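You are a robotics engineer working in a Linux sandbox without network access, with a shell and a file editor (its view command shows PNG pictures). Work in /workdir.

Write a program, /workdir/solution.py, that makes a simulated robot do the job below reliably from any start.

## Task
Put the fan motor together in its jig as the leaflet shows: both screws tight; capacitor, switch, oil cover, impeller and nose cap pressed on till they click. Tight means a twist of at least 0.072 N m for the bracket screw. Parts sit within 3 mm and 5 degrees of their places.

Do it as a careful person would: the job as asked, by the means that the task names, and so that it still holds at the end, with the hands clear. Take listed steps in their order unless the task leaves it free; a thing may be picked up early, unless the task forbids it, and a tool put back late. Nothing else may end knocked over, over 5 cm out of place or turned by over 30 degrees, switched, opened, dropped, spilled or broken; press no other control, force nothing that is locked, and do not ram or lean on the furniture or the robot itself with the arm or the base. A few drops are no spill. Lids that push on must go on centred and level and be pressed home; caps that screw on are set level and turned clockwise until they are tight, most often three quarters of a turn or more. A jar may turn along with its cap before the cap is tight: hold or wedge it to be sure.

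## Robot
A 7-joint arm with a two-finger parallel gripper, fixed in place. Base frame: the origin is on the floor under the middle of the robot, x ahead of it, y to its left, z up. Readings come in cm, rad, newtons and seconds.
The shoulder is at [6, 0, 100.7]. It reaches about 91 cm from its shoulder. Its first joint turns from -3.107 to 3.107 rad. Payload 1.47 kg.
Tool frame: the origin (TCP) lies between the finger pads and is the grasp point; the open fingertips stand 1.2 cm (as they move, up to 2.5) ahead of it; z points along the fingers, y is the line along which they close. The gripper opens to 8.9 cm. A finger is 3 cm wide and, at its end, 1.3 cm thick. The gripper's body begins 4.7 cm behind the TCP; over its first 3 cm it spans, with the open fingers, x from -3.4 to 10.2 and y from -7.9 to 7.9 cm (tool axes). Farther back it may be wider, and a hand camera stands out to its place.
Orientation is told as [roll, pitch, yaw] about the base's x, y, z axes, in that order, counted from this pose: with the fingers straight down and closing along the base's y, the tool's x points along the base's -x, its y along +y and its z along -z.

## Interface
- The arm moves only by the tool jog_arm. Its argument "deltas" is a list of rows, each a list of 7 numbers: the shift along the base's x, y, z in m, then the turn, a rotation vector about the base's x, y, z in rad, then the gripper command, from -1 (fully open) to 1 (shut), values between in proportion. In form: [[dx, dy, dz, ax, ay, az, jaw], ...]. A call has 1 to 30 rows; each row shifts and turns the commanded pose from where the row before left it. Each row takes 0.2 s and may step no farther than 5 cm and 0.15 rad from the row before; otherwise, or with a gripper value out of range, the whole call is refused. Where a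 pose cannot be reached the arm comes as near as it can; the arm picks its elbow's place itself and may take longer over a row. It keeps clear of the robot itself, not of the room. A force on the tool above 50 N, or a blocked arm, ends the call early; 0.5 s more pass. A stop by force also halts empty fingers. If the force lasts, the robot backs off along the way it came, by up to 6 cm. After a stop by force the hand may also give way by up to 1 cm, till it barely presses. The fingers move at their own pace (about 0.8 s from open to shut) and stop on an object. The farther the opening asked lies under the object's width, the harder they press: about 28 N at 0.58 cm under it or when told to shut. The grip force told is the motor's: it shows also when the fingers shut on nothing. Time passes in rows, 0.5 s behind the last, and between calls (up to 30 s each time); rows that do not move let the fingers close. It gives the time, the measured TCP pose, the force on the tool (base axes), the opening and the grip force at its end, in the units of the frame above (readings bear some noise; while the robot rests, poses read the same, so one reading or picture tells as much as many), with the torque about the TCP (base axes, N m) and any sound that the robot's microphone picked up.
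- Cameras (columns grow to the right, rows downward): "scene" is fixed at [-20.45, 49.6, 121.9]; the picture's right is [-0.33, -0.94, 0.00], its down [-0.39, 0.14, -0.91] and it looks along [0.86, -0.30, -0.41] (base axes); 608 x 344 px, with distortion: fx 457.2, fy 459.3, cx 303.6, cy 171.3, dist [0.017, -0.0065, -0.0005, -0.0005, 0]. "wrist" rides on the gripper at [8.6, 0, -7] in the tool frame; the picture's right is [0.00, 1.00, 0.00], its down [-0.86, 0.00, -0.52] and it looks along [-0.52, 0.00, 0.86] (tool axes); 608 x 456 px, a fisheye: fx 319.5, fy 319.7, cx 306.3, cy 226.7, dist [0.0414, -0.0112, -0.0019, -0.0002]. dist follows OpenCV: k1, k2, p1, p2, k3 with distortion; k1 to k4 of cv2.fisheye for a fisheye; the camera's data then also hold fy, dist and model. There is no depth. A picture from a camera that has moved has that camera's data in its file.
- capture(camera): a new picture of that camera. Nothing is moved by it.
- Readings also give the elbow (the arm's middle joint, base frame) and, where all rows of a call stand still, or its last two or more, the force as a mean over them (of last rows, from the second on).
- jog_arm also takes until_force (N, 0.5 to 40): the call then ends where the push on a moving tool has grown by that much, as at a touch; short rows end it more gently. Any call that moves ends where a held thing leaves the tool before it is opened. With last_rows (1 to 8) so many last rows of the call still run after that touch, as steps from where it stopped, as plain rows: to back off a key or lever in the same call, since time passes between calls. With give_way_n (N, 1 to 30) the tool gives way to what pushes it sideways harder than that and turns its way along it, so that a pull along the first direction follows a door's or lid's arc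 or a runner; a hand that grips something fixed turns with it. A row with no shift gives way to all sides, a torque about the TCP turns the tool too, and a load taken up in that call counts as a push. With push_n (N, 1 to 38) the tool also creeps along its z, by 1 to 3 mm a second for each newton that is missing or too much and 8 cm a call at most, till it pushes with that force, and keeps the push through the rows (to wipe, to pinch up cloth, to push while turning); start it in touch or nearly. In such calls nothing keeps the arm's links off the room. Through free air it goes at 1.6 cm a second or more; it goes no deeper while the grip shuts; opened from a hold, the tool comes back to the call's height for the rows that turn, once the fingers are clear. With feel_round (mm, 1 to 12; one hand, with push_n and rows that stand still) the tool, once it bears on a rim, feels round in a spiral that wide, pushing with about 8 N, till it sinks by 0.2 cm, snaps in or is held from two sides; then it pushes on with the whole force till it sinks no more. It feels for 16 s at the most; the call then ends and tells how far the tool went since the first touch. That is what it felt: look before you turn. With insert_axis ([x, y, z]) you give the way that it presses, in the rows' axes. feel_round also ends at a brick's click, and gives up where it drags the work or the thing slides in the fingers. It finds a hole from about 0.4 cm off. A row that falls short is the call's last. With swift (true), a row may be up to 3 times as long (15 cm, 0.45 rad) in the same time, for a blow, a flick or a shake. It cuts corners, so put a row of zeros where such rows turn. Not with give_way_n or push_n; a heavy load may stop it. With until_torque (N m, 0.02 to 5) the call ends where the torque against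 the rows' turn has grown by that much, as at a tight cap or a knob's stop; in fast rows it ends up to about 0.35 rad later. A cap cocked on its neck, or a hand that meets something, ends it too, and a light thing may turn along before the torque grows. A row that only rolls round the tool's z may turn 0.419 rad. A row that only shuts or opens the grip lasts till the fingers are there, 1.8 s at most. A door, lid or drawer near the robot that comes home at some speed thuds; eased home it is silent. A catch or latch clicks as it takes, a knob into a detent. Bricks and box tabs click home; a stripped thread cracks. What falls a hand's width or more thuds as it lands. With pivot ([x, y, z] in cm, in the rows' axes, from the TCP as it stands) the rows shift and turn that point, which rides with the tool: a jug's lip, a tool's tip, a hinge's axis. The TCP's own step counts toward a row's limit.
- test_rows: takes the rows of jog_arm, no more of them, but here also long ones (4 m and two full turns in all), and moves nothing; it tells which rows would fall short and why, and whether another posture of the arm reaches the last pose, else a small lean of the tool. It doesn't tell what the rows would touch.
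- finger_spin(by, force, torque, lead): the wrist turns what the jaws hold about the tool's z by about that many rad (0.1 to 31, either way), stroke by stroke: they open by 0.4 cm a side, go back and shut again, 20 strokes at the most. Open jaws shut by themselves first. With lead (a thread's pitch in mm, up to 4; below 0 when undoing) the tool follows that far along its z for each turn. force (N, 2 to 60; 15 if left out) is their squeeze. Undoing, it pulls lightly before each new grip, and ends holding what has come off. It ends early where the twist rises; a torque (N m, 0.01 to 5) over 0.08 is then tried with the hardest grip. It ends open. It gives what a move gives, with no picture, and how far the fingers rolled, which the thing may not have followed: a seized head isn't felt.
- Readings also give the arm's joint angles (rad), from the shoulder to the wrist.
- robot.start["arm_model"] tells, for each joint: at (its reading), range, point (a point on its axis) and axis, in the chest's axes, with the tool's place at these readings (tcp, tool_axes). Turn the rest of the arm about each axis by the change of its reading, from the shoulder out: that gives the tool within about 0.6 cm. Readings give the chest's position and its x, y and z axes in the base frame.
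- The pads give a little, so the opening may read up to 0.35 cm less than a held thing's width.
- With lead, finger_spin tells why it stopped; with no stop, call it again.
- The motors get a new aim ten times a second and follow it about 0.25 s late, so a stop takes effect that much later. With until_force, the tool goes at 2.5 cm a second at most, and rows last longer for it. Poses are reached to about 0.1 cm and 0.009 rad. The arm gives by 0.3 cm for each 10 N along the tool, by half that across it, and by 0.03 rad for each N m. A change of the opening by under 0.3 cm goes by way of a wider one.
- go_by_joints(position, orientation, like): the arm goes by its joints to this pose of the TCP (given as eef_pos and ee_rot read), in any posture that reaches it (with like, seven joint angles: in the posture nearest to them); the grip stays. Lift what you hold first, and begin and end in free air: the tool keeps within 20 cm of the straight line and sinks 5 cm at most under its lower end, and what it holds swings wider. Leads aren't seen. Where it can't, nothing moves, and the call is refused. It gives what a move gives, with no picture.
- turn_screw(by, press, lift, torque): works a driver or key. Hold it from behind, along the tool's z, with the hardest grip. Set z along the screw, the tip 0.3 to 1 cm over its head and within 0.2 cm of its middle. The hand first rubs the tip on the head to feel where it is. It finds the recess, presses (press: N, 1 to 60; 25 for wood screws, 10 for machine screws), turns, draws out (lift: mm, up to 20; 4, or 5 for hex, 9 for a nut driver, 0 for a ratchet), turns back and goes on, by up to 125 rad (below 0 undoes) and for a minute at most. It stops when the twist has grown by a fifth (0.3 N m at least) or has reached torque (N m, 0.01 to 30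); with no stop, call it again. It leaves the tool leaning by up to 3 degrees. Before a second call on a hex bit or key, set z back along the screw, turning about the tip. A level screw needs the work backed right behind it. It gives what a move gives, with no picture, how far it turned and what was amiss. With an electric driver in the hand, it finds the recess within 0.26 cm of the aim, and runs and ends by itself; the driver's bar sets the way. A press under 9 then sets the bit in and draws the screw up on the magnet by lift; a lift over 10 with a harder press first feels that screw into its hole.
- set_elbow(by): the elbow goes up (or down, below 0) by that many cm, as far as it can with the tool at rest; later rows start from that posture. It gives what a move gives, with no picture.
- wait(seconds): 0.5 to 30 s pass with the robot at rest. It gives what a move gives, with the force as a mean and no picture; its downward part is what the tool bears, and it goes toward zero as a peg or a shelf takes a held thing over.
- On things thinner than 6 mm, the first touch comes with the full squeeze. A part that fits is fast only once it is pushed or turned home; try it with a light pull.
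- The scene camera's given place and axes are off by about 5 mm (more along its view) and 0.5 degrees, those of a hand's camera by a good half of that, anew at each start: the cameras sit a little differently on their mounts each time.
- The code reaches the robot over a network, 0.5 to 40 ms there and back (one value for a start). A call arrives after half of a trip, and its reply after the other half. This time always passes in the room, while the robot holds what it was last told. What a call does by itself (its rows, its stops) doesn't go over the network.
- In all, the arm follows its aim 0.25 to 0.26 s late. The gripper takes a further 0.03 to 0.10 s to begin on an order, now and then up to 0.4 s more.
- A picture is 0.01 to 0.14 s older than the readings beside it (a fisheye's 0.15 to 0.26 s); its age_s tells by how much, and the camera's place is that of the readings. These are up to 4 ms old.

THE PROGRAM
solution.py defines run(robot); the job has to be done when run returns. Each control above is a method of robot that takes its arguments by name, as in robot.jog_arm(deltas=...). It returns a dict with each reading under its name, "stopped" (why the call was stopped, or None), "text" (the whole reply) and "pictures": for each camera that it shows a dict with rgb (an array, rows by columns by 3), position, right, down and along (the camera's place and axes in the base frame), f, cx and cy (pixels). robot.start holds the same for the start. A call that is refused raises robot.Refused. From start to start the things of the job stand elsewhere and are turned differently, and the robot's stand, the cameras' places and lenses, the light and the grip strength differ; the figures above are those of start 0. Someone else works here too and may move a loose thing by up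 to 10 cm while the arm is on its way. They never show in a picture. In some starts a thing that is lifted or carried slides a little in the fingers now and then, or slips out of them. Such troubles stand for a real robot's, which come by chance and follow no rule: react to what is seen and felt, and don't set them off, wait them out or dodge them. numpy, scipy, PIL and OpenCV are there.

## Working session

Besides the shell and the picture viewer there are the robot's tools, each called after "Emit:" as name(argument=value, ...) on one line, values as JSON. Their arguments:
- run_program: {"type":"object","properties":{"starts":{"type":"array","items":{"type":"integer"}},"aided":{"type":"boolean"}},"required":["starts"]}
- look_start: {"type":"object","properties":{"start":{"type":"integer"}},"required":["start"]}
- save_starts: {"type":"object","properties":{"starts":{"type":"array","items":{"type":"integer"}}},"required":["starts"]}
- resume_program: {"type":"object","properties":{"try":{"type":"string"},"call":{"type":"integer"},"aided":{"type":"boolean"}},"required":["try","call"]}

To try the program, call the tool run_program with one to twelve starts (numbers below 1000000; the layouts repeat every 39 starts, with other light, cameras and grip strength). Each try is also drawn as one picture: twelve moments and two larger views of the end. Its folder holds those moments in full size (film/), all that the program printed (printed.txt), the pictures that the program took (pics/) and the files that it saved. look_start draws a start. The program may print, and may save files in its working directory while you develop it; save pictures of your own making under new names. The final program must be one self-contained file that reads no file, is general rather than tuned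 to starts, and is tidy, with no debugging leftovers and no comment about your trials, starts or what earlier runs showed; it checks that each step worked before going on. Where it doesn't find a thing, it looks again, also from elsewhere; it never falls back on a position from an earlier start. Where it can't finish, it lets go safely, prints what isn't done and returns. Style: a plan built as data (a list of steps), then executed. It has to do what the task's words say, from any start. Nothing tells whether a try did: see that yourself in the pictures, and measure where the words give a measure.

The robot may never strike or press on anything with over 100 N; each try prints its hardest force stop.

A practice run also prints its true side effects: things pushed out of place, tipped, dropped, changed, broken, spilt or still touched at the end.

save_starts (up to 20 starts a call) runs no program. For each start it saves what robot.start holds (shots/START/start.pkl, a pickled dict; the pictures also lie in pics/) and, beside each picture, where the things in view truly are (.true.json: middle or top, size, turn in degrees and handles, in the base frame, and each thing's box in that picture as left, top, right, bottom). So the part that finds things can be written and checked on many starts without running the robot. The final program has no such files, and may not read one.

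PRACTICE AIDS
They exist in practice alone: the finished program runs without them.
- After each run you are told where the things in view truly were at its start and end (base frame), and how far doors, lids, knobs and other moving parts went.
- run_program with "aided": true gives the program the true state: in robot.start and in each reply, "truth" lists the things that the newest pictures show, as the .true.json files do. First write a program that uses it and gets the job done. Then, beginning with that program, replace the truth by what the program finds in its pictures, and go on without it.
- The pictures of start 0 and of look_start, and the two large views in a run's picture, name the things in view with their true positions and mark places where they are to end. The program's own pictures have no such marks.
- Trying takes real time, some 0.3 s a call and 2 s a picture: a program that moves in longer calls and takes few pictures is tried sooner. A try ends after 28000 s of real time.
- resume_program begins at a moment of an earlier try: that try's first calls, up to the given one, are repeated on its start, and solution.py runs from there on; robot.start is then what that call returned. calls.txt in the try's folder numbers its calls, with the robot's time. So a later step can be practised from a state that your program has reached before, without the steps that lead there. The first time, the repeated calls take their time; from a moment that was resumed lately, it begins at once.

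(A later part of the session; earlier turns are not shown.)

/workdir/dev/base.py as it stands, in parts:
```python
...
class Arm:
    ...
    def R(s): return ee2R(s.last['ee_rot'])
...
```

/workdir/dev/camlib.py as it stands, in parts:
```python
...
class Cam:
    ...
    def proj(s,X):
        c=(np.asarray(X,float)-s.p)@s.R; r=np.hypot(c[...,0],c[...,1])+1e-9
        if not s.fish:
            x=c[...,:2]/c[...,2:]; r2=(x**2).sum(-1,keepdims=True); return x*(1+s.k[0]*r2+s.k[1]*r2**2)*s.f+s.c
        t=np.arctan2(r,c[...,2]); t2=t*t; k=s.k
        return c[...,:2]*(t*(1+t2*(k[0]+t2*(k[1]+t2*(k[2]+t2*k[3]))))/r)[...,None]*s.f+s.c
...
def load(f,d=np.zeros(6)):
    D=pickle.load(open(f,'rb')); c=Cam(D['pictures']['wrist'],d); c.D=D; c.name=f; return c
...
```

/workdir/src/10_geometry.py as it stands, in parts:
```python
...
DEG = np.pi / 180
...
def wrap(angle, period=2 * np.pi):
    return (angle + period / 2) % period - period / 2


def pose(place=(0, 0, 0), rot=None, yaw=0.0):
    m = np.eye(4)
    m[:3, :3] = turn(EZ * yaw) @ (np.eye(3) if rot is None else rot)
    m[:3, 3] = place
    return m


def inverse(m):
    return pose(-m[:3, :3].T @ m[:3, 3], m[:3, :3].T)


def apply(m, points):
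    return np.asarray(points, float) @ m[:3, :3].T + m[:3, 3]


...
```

View /workdir/tmp/a.png

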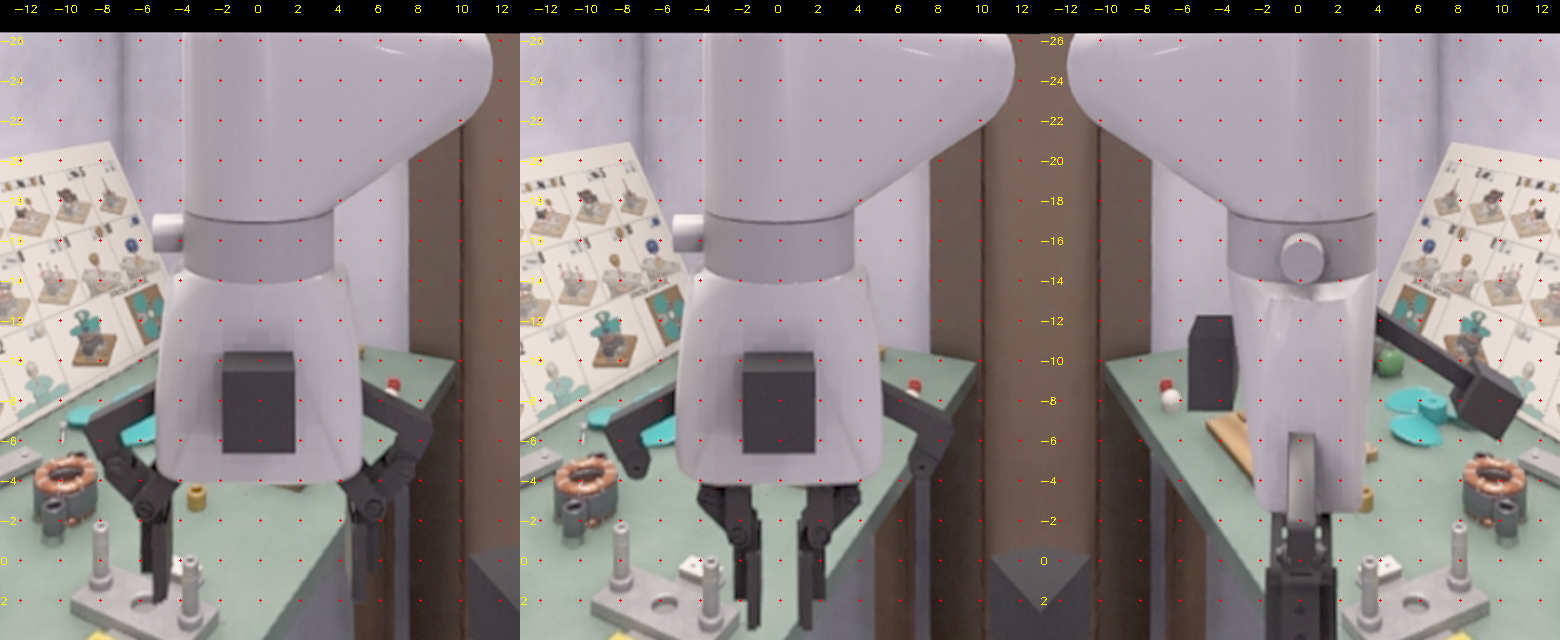

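View /workdir/tmp/b.png

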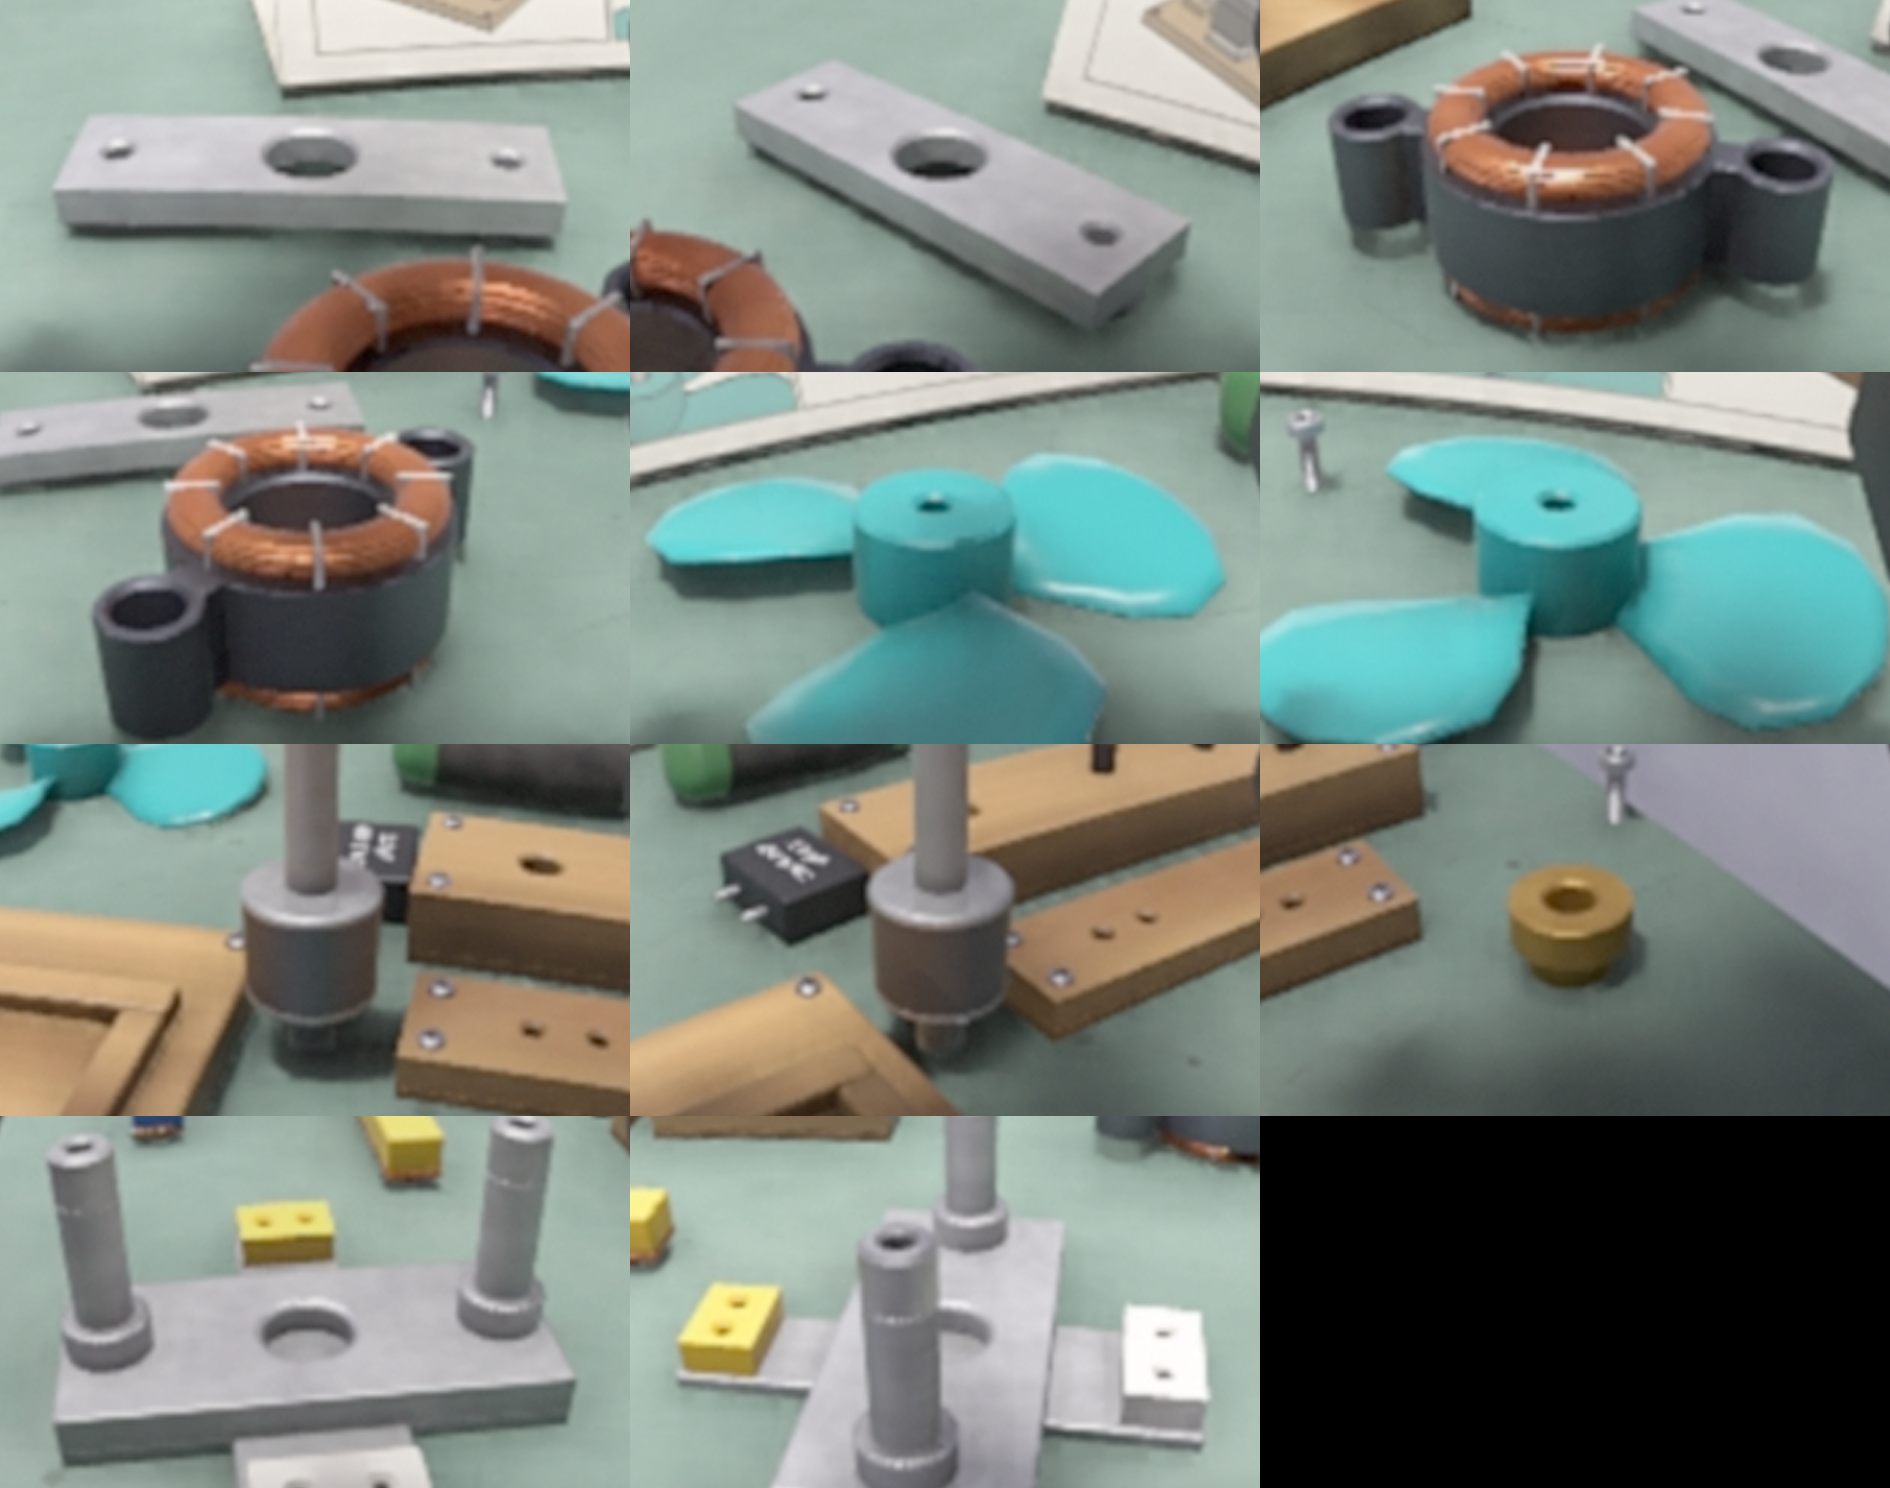

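```bash
cd /workdir
cat > tmp/fb.py <<'E'
exec(open('/workdir/dev/fitlib.py').read())
FIX=[(0,0,7,6.5),(17.5,10,7.5,2.25),(16.5,4.3,6,1.5)]
def maps(c,o,n,res):
    g=(np.arange(n)-n/2+.5)*res; X,Y=np.meshgrid(g+o[0],g+o[1])
    x=cv2.GaussianBlur(c.rgb.astype(np.float32),(0,0),1)+6; L=np.log(x); a=L[...,0]-L[...,1]; b=L[...,2]-L[...,1]
    wood=np.clip((a-b-.35)/.2,0,1)*np.clip((a-.05)/.1,0,1); green=np.clip((-a-b-.1)/.1,0,1)*np.clip((-a)/.05,0,1)
    out=[]
    for m,z in ((wood,75.2),(green,74)):
        P=np.stack([X,Y,X*0+z],-1); uv=c.proj(P).astype(np.float32); uv[((P-c.p)@c.R[:,2])<0.5*np.linalg.norm(P-c.p,axis=-1)]=-9
        out.append(cv2.remap(2*m-1,uv[...,0],uv[...,1],cv2.INTER_LINEAR))
    return out
def templ(yaw,res):
    n=int(80/res); g=(np.arange(n)-n/2+.5)*res; X,Y=np.meshgrid(g,g); U=np.cos(yaw)*X+np.sin(yaw)*Y; V=-np.sin(yaw)*X+np.cos(yaw)*Y
    d=np.min([np.maximum(abs(U-x)-a,abs(V-y)-b) for x,y,a,b in FIX],0)
    w=(d<0)/(d<0).sum()-((d>.5)&(d<4))/((d>.5)&(d<4)).sum()
    e=np.maximum(U-30,-11.2-V); z=(U>-25)&(V<22); i=z&(e<0)&(d>1); o=z&(e>0)&(e<6)
    return w.astype(np.float32),(i/i.sum()-o/o.sum()).astype(np.float32)
TT=[(y,templ(y,1.)) for y in np.arange(-180,180,2)*DEG]
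def find(c):
    M=maps(c,(0,0),240,1.); best=[]
    for y,t in TT:
        s=sum(cv2.matchTemplate(m,k,cv2.TM_CCORR) for m,k in zip(M,t)); i,j=np.unravel_index(s.argmax(),s.shape)
        best.append((s.max(),j+40-120,i+40-120,y))
    b=max(best); sec=max(x[0] for x in best if np.hypot(x[1]-b[1],x[2]-b[2])>8 or abs(wrap(x[3]-b[3]))>.3)
    return b,sec
if __name__=='__main__':
  for s in range(39):
    D=pickle.load(open(f'shots/{s}/start.pkl','rb')); b,sec=find(Cam(D['pictures']['scene'])); B=pose([b[1],b[2],74],yaw=b[3])
    print(s,'%.2f %.2f'%(b[0],sec),b[1:3],round(b[3]/DEG),'robot',np.round(apply(inverse(B),[6,0,74])[:2]),'tcp',np.round(apply(inverse(B),D['eef_pos'])),'cam',np.round(apply(inverse(B),D['pictures']['scene']['position'])))
E
time python3 tmp/fb.py
```

```text
0 2.93 1.86 (np.int64(56), np.int64(27)) -44 robot [-17. -54.] tcp [ 18. -34.  27.] cam [-71. -37.  48.]
1 2.79 1.73 (np.int64(44), np.int64(27)) -42 robot [-10. -45.] tcp [  1. -15.  34.] cam [-78. -39.  40.]
2 2.97 1.79 (np.int64(42), np.int64(42)) -44 robot [  3. -55.] tcp [ 22. -37.  26.] cam [-78. -31.  45.]
3 2.98 1.97 (np.int64(38), np.int64(31)) -44 robot [ -1. -45.] tcp [ 4. -4. 32.] cam [-74. -35.  41.]
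4 2.63 1.77 (np.int64(42), np.int64(27)) -46 robot [ -6. -45.] tcp [-24.  -6.  30.] cam [-69. -41.  33.]
5 2.64 1.70 (np.int64(46), np.int64(29)) -46 robot [ -7. -49.] tcp [ 23. -34.  25.] cam [-81. -15.  31.]
6 2.86 1.70 (np.int64(46), np.int64(37)) -42 robot [ -5. -54.] tcp [-8. -8. 25.] cam [-71. -35.  42.]
7 3.02 1.72 (np.int64(34), np.int64(27)) -42 robot [ -3. -39.] tcp [ 19. -14.  32.] cam [-67. -46.  51.]
8 2.94 1.85 (np.int64(52), np.int64(30)) -44 robot [-12. -54.] tcp [  9. -17.  26.] cam [-67. -50.  52.]
9 2.67 1.68 (np.int64(52), np.int64(26)) -44 robot [-15. -51.] tcp [-14.  -2.  33.] cam [-66. -60.  37.]
10 3.15 1.84 (np.int64(32), np.int64(44)) 0 robot [-26. -44.] tcp [-14.   6.  31.] cam [-75. -30.  49.]
11 2.94 1.78 (np.int64(39), np.int64(29)) -44 robot [ -4. -44.] tcp [-15.   3.  32.] cam [-68. -35.  41.]
12 2.88 1.80 (np.int64(45), np.int64(17)) -44 robot [-16. -39.] tcp [ 16. -15.  32.] cam [-81. -13.  34.]
13 2.72 1.88 (np.int64(38), np.int64(44)) -46 robot [  9. -54.] tcp [ 31. -28.  35.] cam [-81. -27.  35.]
14 3.02 1.78 (np.int64(38), np.int64(31)) -46 robot [  0. -45.] tcp [-6. -1. 28.] cam [-62. -50.  50.]
15 2.81 1.78 (np.int64(37), np.int64(27)) -42 robot [ -5. -41.] tcp [-20.   3.  31.] cam [-73. -42.  45.]
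16 2.71 1.87 (np.int64(48), np.int64(28)) -44 robot [-11. -49.] tcp [-1. -5. 33.] cam [-82. -23.  34.]
17 3.12 1.93 (np.int64(58), np.int64(-4)) -90 robot [ -4. -52.] tcp [ 22. -20.  34.] cam [-78. -20.  45.]
18 2.95 1.79 (np.int64(44), np.int64(32)) -44 robot [ -5. -49.] tcp [-1. -1. 31.] cam [-68. -39.  39.]
19 2.81 1.74 (np.int64(46), np.int64(35)) -44 robot [ -4. -53.] tcp [-21. -19.  34.] cam [-68. -40.  33.]
20 1.69 1.31 (np.int64(46), np.int64(36)) -44 robot [ -4. -54.] tcp [ 12. -14.  33.] cam [-78. -13.  31.]
21 2.85 1.63 (np.int64(41), np.int64(34)) -42 robot [ -3. -49.] tcp [ 19. -25.  33.] cam [-71. -43.  36.]
22 3.00 1.81 (np.int64(41), np.int64(28)) -44 robot [ -6. -44.] tcp [13. -9. 28.] cam [-72. -29.  52.]
23 2.79 1.53 (np.int64(36), np.int64(41)) -44 robot [  7. -50.] tcp [ 25. -31.  26.] cam [-77. -15.  33.]
24 3.09 1.88 (np.int64(34), np.int64(35)) -46 robot [  6. -44.] tcp [ 16. -11.  29.] cam [-73. -24.  49.]
25 2.87 1.77 (np.int64(48), np.int64(34)) -44 robot [ -7. -54.] tcp [ 19. -20.  30.] cam [-70. -36.  42.]
26 3.22 1.82 (np.int64(51), np.int64(32)) -44 robot [-10. -54.] tcp [-22. -11.  28.] cam [-71. -37.  47.]
27 3.12 1.83 (np.int64(27), np.int64(-47)) -132 robot [-21. -47.] tcp [-31.  -8.  29.] cam [-65. -50.  51.]
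28 2.77 1.75 (np.int64(53), np.int64(-4)) -90 robot [ -4. -47.] tcp [-26.  -9.  31.] cam [-66. -46.  30.]
29 2.89 1.71 (np.int64(45), np.int64(23)) -42 robot [-14. -43.] tcp [ -0. -12.  29.] cam [-72. -37.  49.]
30 2.87 1.72 (np.int64(42), np.int64(32)) -42 robot [ -5. -48.] tcp [ 16. -13.  27.] cam [-73. -33.  36.]
31 2.87 1.70 (np.int64(49), np.int64(35)) -44 robot [ -7. -55.] tcp [-32. -21.  35.] cam [-78. -38.  35.]
32 2.73 1.77 (np.int64(55), np.int64(27)) -44 robot [-16. -53.] tcp [-7. -6. 29.] cam [-76. -26.  37.]
33 3.03 1.84 (np.int64(50), np.int64(25)) -44 robot [-14. -49.] tcp [-34.  -4.  30.] cam [-78. -36.  39.]
34 3.02 1.77 (np.int64(42), np.int64(28)) -46 robot [ -5. -45.] tcp [ 4. -2. 29.] cam [-76. -20.  46.]
35 2.92 1.83 (np.int64(38), np.int64(31)) -46 robot [  0. -45.] tcp [-5. -2. 29.] cam [-73. -18.  47.]
36 2.85 1.70 (np.int64(41), np.int64(28)) -46 robot [ -4. -45.] tcp [-5.  4. 31.] cam [-73. -30.  38.]
37 2.88 2.03 (np.int64(48), np.int64(35)) -44 robot [ -6. -54.] tcp [  2. -14.  31.] cam [-57. -50.  51.]
38 2.88 1.75 (np.int64(58), np.int64(-4)) -88 robot [ -6. -52.] tcp [-12. -12.  32.] cam [-56. -58.  43.]
real	0m12.822s
user	0m12.353s
sys	0m0.576s
```

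```bash
cd /workdir; ls -la; ls dev src tmp runs
```

```text
total 56
drwxr-xr-x  9 agent agent 4096 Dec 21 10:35 .
drwxr-xr-x 22 root  root  4096 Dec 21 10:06 ..
drwxr-xr-x  2 agent agent 4096 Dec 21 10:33 dev
drwxr-xr-x  2 agent agent 4096 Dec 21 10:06 pics
drwxr-xr-x  8 agent agent 4096 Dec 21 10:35 runs
drwxr-xr-x 41 agent agent 4096 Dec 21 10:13 shots
-rw-r--r--  1 agent agent 6390 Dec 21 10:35 solution.py
drwxr-xr-x  2 agent agent 4096 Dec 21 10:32 src
drwxr-xr-x  3 agent agent 4096 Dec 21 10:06 start0
drwxr-xr-x  2 agent agent 4096 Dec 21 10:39 tmp
-rw-r--r--  1 agent agent  901 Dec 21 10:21 tools_caps.py
-rw-r--r--  1 agent agent  721 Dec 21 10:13 tools_sheet.py
dev:
base.py
camlib.py
fit1.py
fit2.py
fitlib.py

runs:
002_start1
004_start3
005_start3
006_start3
007_start3
008_start3

src:
10_geometry.py

tmp:
a.png
b.png
fb.py
fit1.pkl
fit2.pkl
o.py
```

```bash
cd /workdir; cat src/10_geometry.py; cat dev/base.py
```

```text
import numpy as np
import cv2
from scipy import ndimage
from scipy.spatial.transform import Rotation

# Lengths are in cm and angles in rad; poses are 4 x 4 matrices.

EX, EY, EZ = np.eye(3)
DEG = np.pi / 180


class Trouble(Exception):
    """A step could not be done."""


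def unit(v):
    v = np.asarray(v, float)
    return v / (np.linalg.norm(v, axis=-1, keepdims=True) + 1e-12)


def turn(rotvec):
    return Rotation.from_rotvec(rotvec).as_matrix()


def rotvec(matrix):
    return Rotation.from_matrix(matrix).as_rotvec()


def wrap(angle, period=2 * np.pi):
    return (angle + period / 2) % period - period / 2


def pose(place=(0, 0, 0), rot=None, yaw=0.0):
    m = np.eye(4)
    m[:3, :3] = turn(EZ * yaw) @ (np.eye(3) if rot is None else rot)
    m[:3, 3] = place
    return m


def inverse(m):
    return pose(-m[:3, :3].T @ m[:3, 3], m[:3, :3].T)


def apply(m, points):
    return np.asarray(points, float) @ m[:3, :3].T + m[:3, 3]


def shifted(m, by):
    return pose(m[:3, 3] + by, m[:3, :3])


def nudged(m, step, about=None):
    """The pose m after a shift step[:3] and a turn step[3:] about a point."""
    about = m[:3, 3] if about is None else about
    r = turn(step[3:])
    return pose(about + r @ (m[:3, 3] - about) + step[:3], r @ m[:3, :3])


def gap(a, b):
    """Distance and angle between two poses."""
    return np.linalg.norm(a[:3, 3] - b[:3, 3]), np.linalg.norm(rotvec(a[:3, :3] @ b[:3, :3].T))


def heading(m):
    return np.arctan2(m[1, 0], m[0, 0])


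def steps_over(length, spacing):
    n = max(1, int(round(length / spacing + 0.01)))
    return (np.arange(n) + 0.5) / n


def ring(t):
    return np.stack([np.cos(t), np.sin(t), np.zeros_like(t)], -1)


class Shape:
    """A solid made of boxes (x0, x1, y0, y1, z0, z1) and of rods along z (x, y, radius, z0, z1).

    Bores (like rods), balls (z, radius) and rims (closed polygons) add edges that pictures show.
    """

    def __init__(self, boxes=(), rods=(), bores=(), balls=(), rims=()):
        self.boxes = np.array(boxes, float).reshape(-1, 3, 2)
        self.rods = np.array(rods, float).reshape(-1, 5)
        self.bores, self.balls, self.rims = bores, balls, [np.array(r, float) for r in rims]
        self._cache = {}

    def distance(self, points):
        """Signed distance of points from the solid."""
        p = points[..., None, :]
        parts = []
        if len(self.boxes):
            parts.append(np.maximum(self.boxes[:, :, 0] - p, p - self.boxes[:, :, 1]))
        if len(self.rods):
            x, y, r, z0, z1 = self.rods.T
            side = np.hypot(p[..., 0] - x, p[..., 1] - y) - r
            parts.append(np.stack([side, np.maximum(z0 - p[..., 2], p[..., 2] - z1)], -1))
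        return np.min([(np.linalg.norm(np.maximum(d, 0), axis=-1) + np.minimum(d.max(-1), 0)).min(-1)
                       for d in parts], axis=0)

    def hides(self, points, eye):
        """Which points does the solid hide from the eye?"""
        p = points[:, None, :]
        d = eye - p
        d = np.where(np.abs(d) < 1e-9, 1e-9, d)
        hidden = np.zeros(len(points), bool)
        if len(self.boxes):
            a, b = (self.boxes[:, :, 0] - p) / d, (self.boxes[:, :, 1] - p) / d
            hidden |= (np.minimum(a, b).max(-1).clip(0) < np.maximum(a, b).min(-1).clip(None, 1)).any(1)
        if len(self.rods):
            off, flat = p[..., :2] - self.rods[:, :2], d[..., :2]
            aa, ab = (flat ** 2).sum(-1), (off * flat).sum(-1)
            root = np.sqrt((ab ** 2 - aa * ((off ** 2).sum(-1) - self.rods[:, 2] ** 2)).clip(0))
            a, b = (self.rods[:, 3] - p[..., 2]) / d[..., 2], (self.rods[:, 4] - p[..., 2]) / d[..., 2]
            hidden |= (np.maximum((-ab - root) / aa, np.minimum(a, b)).clip(0)
                       < np.minimum((-ab + root) / aa, np.maximum(a, b)).clip(None, 1)).any(1)
        return hidden

    def _creases(self, spacing):
        found = []
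        for box in self.boxes:
            for axis in range(3):
                j, k = (axis + 1) % 3, (axis + 2) % 3
                t = steps_over(box[axis, 1] - box[axis, 0], spacing)
                for sj in (0, 1):
                    for sk in (0, 1):
                        p, out = np.empty((len(t), 3)), np.zeros(3)
                        p[:, axis] = box[axis, 0] + t * (box[axis, 1] - box[axis, 0])
                        p[:, j], p[:, k] = box[j, sj], box[k, sk]
                        out[j], out[k] = 2 * sj - 1, 2 * sk - 1
                        found.append((p, np.eye(3)[axis], out))
        for rounds, sign in ((self.rods, 1), (self.bores, -0.2)):
            for x, y, r, z0, z1 in rounds:
                out = ring(2 * np.pi * steps_over(max(2 * np.pi * r, 8 * spacing), spacing))
                for z, up in ((z0, -1), (z1, 1)):
                    found.append((out * r + (x, y, z), np.cross(EZ, out), out * sign + EZ * up))
        for rim in self.rims:
            for a, b in zip(rim[:-1], rim[1:]):
                t = steps_over(np.linalg.norm(b - a), spacing)
                found.append((a + t[:, None] * (b - a), unit(b - a), EZ * 0))
        return found

    def edges(self, eye, spacing):
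        """Points on the edges and outlines as the eye sees them, their directions, and the way out."""
        if spacing not in self._cache:
            found = self._creases(spacing)
            self._cache[spacing] = [np.concatenate([np.broadcast_to(f[i], f[0].shape) for f in found])
                                    for i in range(3)]
        found = [self._cache[spacing]]
        for x, y, r, z0, z1 in self.rods:
            towards = np.arctan2(eye[1] - y, eye[0] - x)
            half = np.arccos(min(1, r / (np.hypot(eye[0] - x, eye[1] - y) + 1e-9)))
            z = z0 + (z1 - z0) * steps_over(z1 - z0, spacing)
            for out in ring(towards + np.array([-half, half])):
                found.append((out * r + (x, y, 0) + z[:, None] * EZ, EZ, out))
        for z, r in self.balls:
            view = eye - EZ * z
            a, sine = unit(np.cross(view, (0.6, 0.8, 0.01))), r / np.linalg.norm(view)
            flat = ring(2 * np.pi * steps_over(2 * np.pi * r, spacing))[:, :2] @ [a, np.cross(unit(view), a)]
            out = flat * np.sqrt(1 - sine ** 2) + unit(view) * sine
            found.append((out * r + EZ * z, np.cross(unit(view), flat), out))
        return [np.concatenate([np.broadcast_to(f[i], f[0].shape) for f in found]) for i in range(3)]

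    def skin(self, spacing):
        """Points spread over the surface, corners and rims included."""
        if ("skin", spacing) not in self._cache:
            def span(a, b):
                return np.linspace(a, b, int(np.ceil((b - a) / spacing)) + 1)
            found = []
            for box in self.boxes:
                p = np.stack(np.meshgrid(*[span(*side) for side in box]), -1).reshape(-1, 3)
                found.append(p[((p == box[:, 0]) | (p == box[:, 1])).any(1)])
            for x, y, r, z0, z1 in self.rods:
                for radius in span(0, r):
                    out = ring(2 * np.pi * steps_over(max(2 * np.pi * radius, 6 * spacing * (radius > 0)), spacing))
                    found += [out * radius + (x, y, z) for z in (span(z0, z1) if radius == r else (z0, z1))]
            p = np.concatenate(found)
            self._cache["skin", spacing] = p[self.distance(p) > -0.02]
        return self._cache["skin", spacing]
import numpy as np, cv2, time, os, pickle, json
from scipy.spatial.transform import Rotation as Rot
R0=np.diag([-1.,1.,-1.])
def rz(a): return Rot.from_rotvec([0,0,a]).as_matrix()
def ee2R(e): return Rot.from_euler('xyz',e).as_matrix()@R0
def R2ee(R): return Rot.from_matrix(R@R0).as_euler('xyz')
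class Arm:
    def __init__(s,robot):
        s.r=robot; s.last=robot.start; s.jaw=-1.; s.n=0
    @property
    def p(s): return np.array(s.last['eef_pos'],float)
    @property
    def R(s): return ee2R(s.last['ee_rot'])
    def rows(s,p,R,step=4.5,turn=0.14,jaw=None,p0=None,R_0=None):
        p0=s.p if p0 is None else p0; R_0=s.R if R_0 is None else R_0
        d=np.array(p,float)-p0; w=Rot.from_matrix(R@R_0.T).as_rotvec()
        n=int(max(1,np.ceil(np.linalg.norm(d)/step),np.ceil(np.linalg.norm(w)/turn)))
        j=s.jaw if jaw is None else jaw
        return [[*map(float,d/n/100),*map(float,w/n),float(j)]]*n
    def go(s,p,R=None,jaw=None,step=4.5,turn=0.14,**kw):
        R=s.R if R is None else R
        if jaw is not None: s.jaw=jaw
        rows=s.rows(p,R,step,turn)
        for i in range(0,len(rows),30):
            s.last=s.r.jog_arm(deltas=rows[i:i+30],**kw)
            if s.last['stopped']: print('stopped',s.last['stopped']); break
        return s.last
    def cap(s,cam='wrist',tag=''):
        s.last=s.r.wait(seconds=0.5)
        c=s.r.capture(camera=cam)
        s.n+=1
        pickle.dump({**s.last,**c},open(f'cap{s.n:03d}{tag}.pkl','wb'))
        return c['pictures'][cam]
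CAMP=np.array([8.6,0,-7.]); CAMR=np.array([[0,1,0],[-.8557,0,-.5174],[-.5174,0,.8557]]).T
def lookpose(cam,along,right):
    a=np.array(along,float);a/=np.linalg.norm(a); r=np.array(right,float); r-=a*(r@a); r/=np.linalg.norm(r)
    C=np.stack([r,np.cross(a,r),a],1); R=C@CAMR.T
    return np.array(cam)-R@CAMP,R
class Kin:
    def __init__(s,start):
        m=start['arm_model']; o=np.array(start['chest position'])
        s.at=np.array(m['at']); s.P=np.array(m['point'])+o; s.A=np.array(m['axis']); s.A/=np.linalg.norm(s.A,axis=1)[:,None]
        s.lim=np.array(m['range']); s.tcp=np.array(m['tcp'])+o; s.R=np.array(m['tool_axes']).T
    def fk(s,q):
        R=np.eye(3); t=np.zeros(3); P=[];A=[]
        for i in range(7):
            P.append(R@s.P[i]+t); A.append(R@s.A[i])
            r=Rot.from_rotvec(s.A[i]*(q[i]-s.at[i])).as_matrix()
            t=t+R@(s.P[i]-r@s.P[i]); R=R@r
        return R@s.tcp+t,R@s.R,np.array(P),np.array(A)
    def ik(s,p,R,seed=None):
        az=np.arctan2(p[1],p[0]-6)
        if seed is None:
            psi=np.arctan2(R[1,0],R[0,0])-az; psi=(psi+np.pi)%(2*np.pi)-np.pi
            seed=[az,0.4,0,1.8,0,0.9,-psi]
        q=np.array(seed,float); q[2]=0; free=[0,1,3,4,5,6]
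        for _ in range(60):
            t,Q,P,A=s.fk(q)
            e=np.r_[(p-t)/30,Rot.from_matrix(R@Q.T).as_rotvec()]
            if np.abs(e).max()<1e-4: return q if np.all((q>s.lim[:,0])&(q<s.lim[:,1])) else None
            J=np.c_[np.cross(A,t-P)/30,A].T[:,free]
            d=J.T@np.linalg.solve(J@J.T+1e-4*np.eye(6),e); q[free]+=d*min(1,0.4/np.abs(d).max())
        return None
class Arm2(Arm):
    def __init__(s,robot):
        super().__init__(robot); s.k=Kin(robot.start); s.cp=s.p; s.cR=s.R
    def go(s,p,R=None,jaw=None,step=4.5,turn=0.14,**kw):
        R=s.cR if R is None else R
        if jaw is not None: s.jaw=jaw
        rows=s.rows(p,R,step,turn,p0=s.cp,R_0=s.cR)
        for i in range(0,len(rows),30):
            s.last=s.r.jog_arm(deltas=rows[i:i+30],**kw)
            if s.last['stopped']: 
                print('stopped',s.last['stopped']); s.cp,s.cR=s.p,s.R; return s.last
        s.cp,s.cR=np.array(p,float),R
        return s.last
    def fly(s,p,R,seed=None):
        q=s.k.ik(np.array(p,float),R,seed)
        if q is None: print('no ik',p); return False
        s.last=s.r.go_by_joints(position=[float(x) for x in p],orientation=[float(x) for x in R2ee(R)],like=[float(x) for x in q])
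        s.cp,s.cR=np.array(p,float),R
        if s.last['stopped']: print('fly stopped',s.last['stopped'])
        s.q=q
        return True
    def err(s): return np.round(s.p-s.cp,2),np.round(Rot.from_matrix(s.R@s.cR.T).as_rotvec(),3)
def down(y): return rz(y)@R0
```

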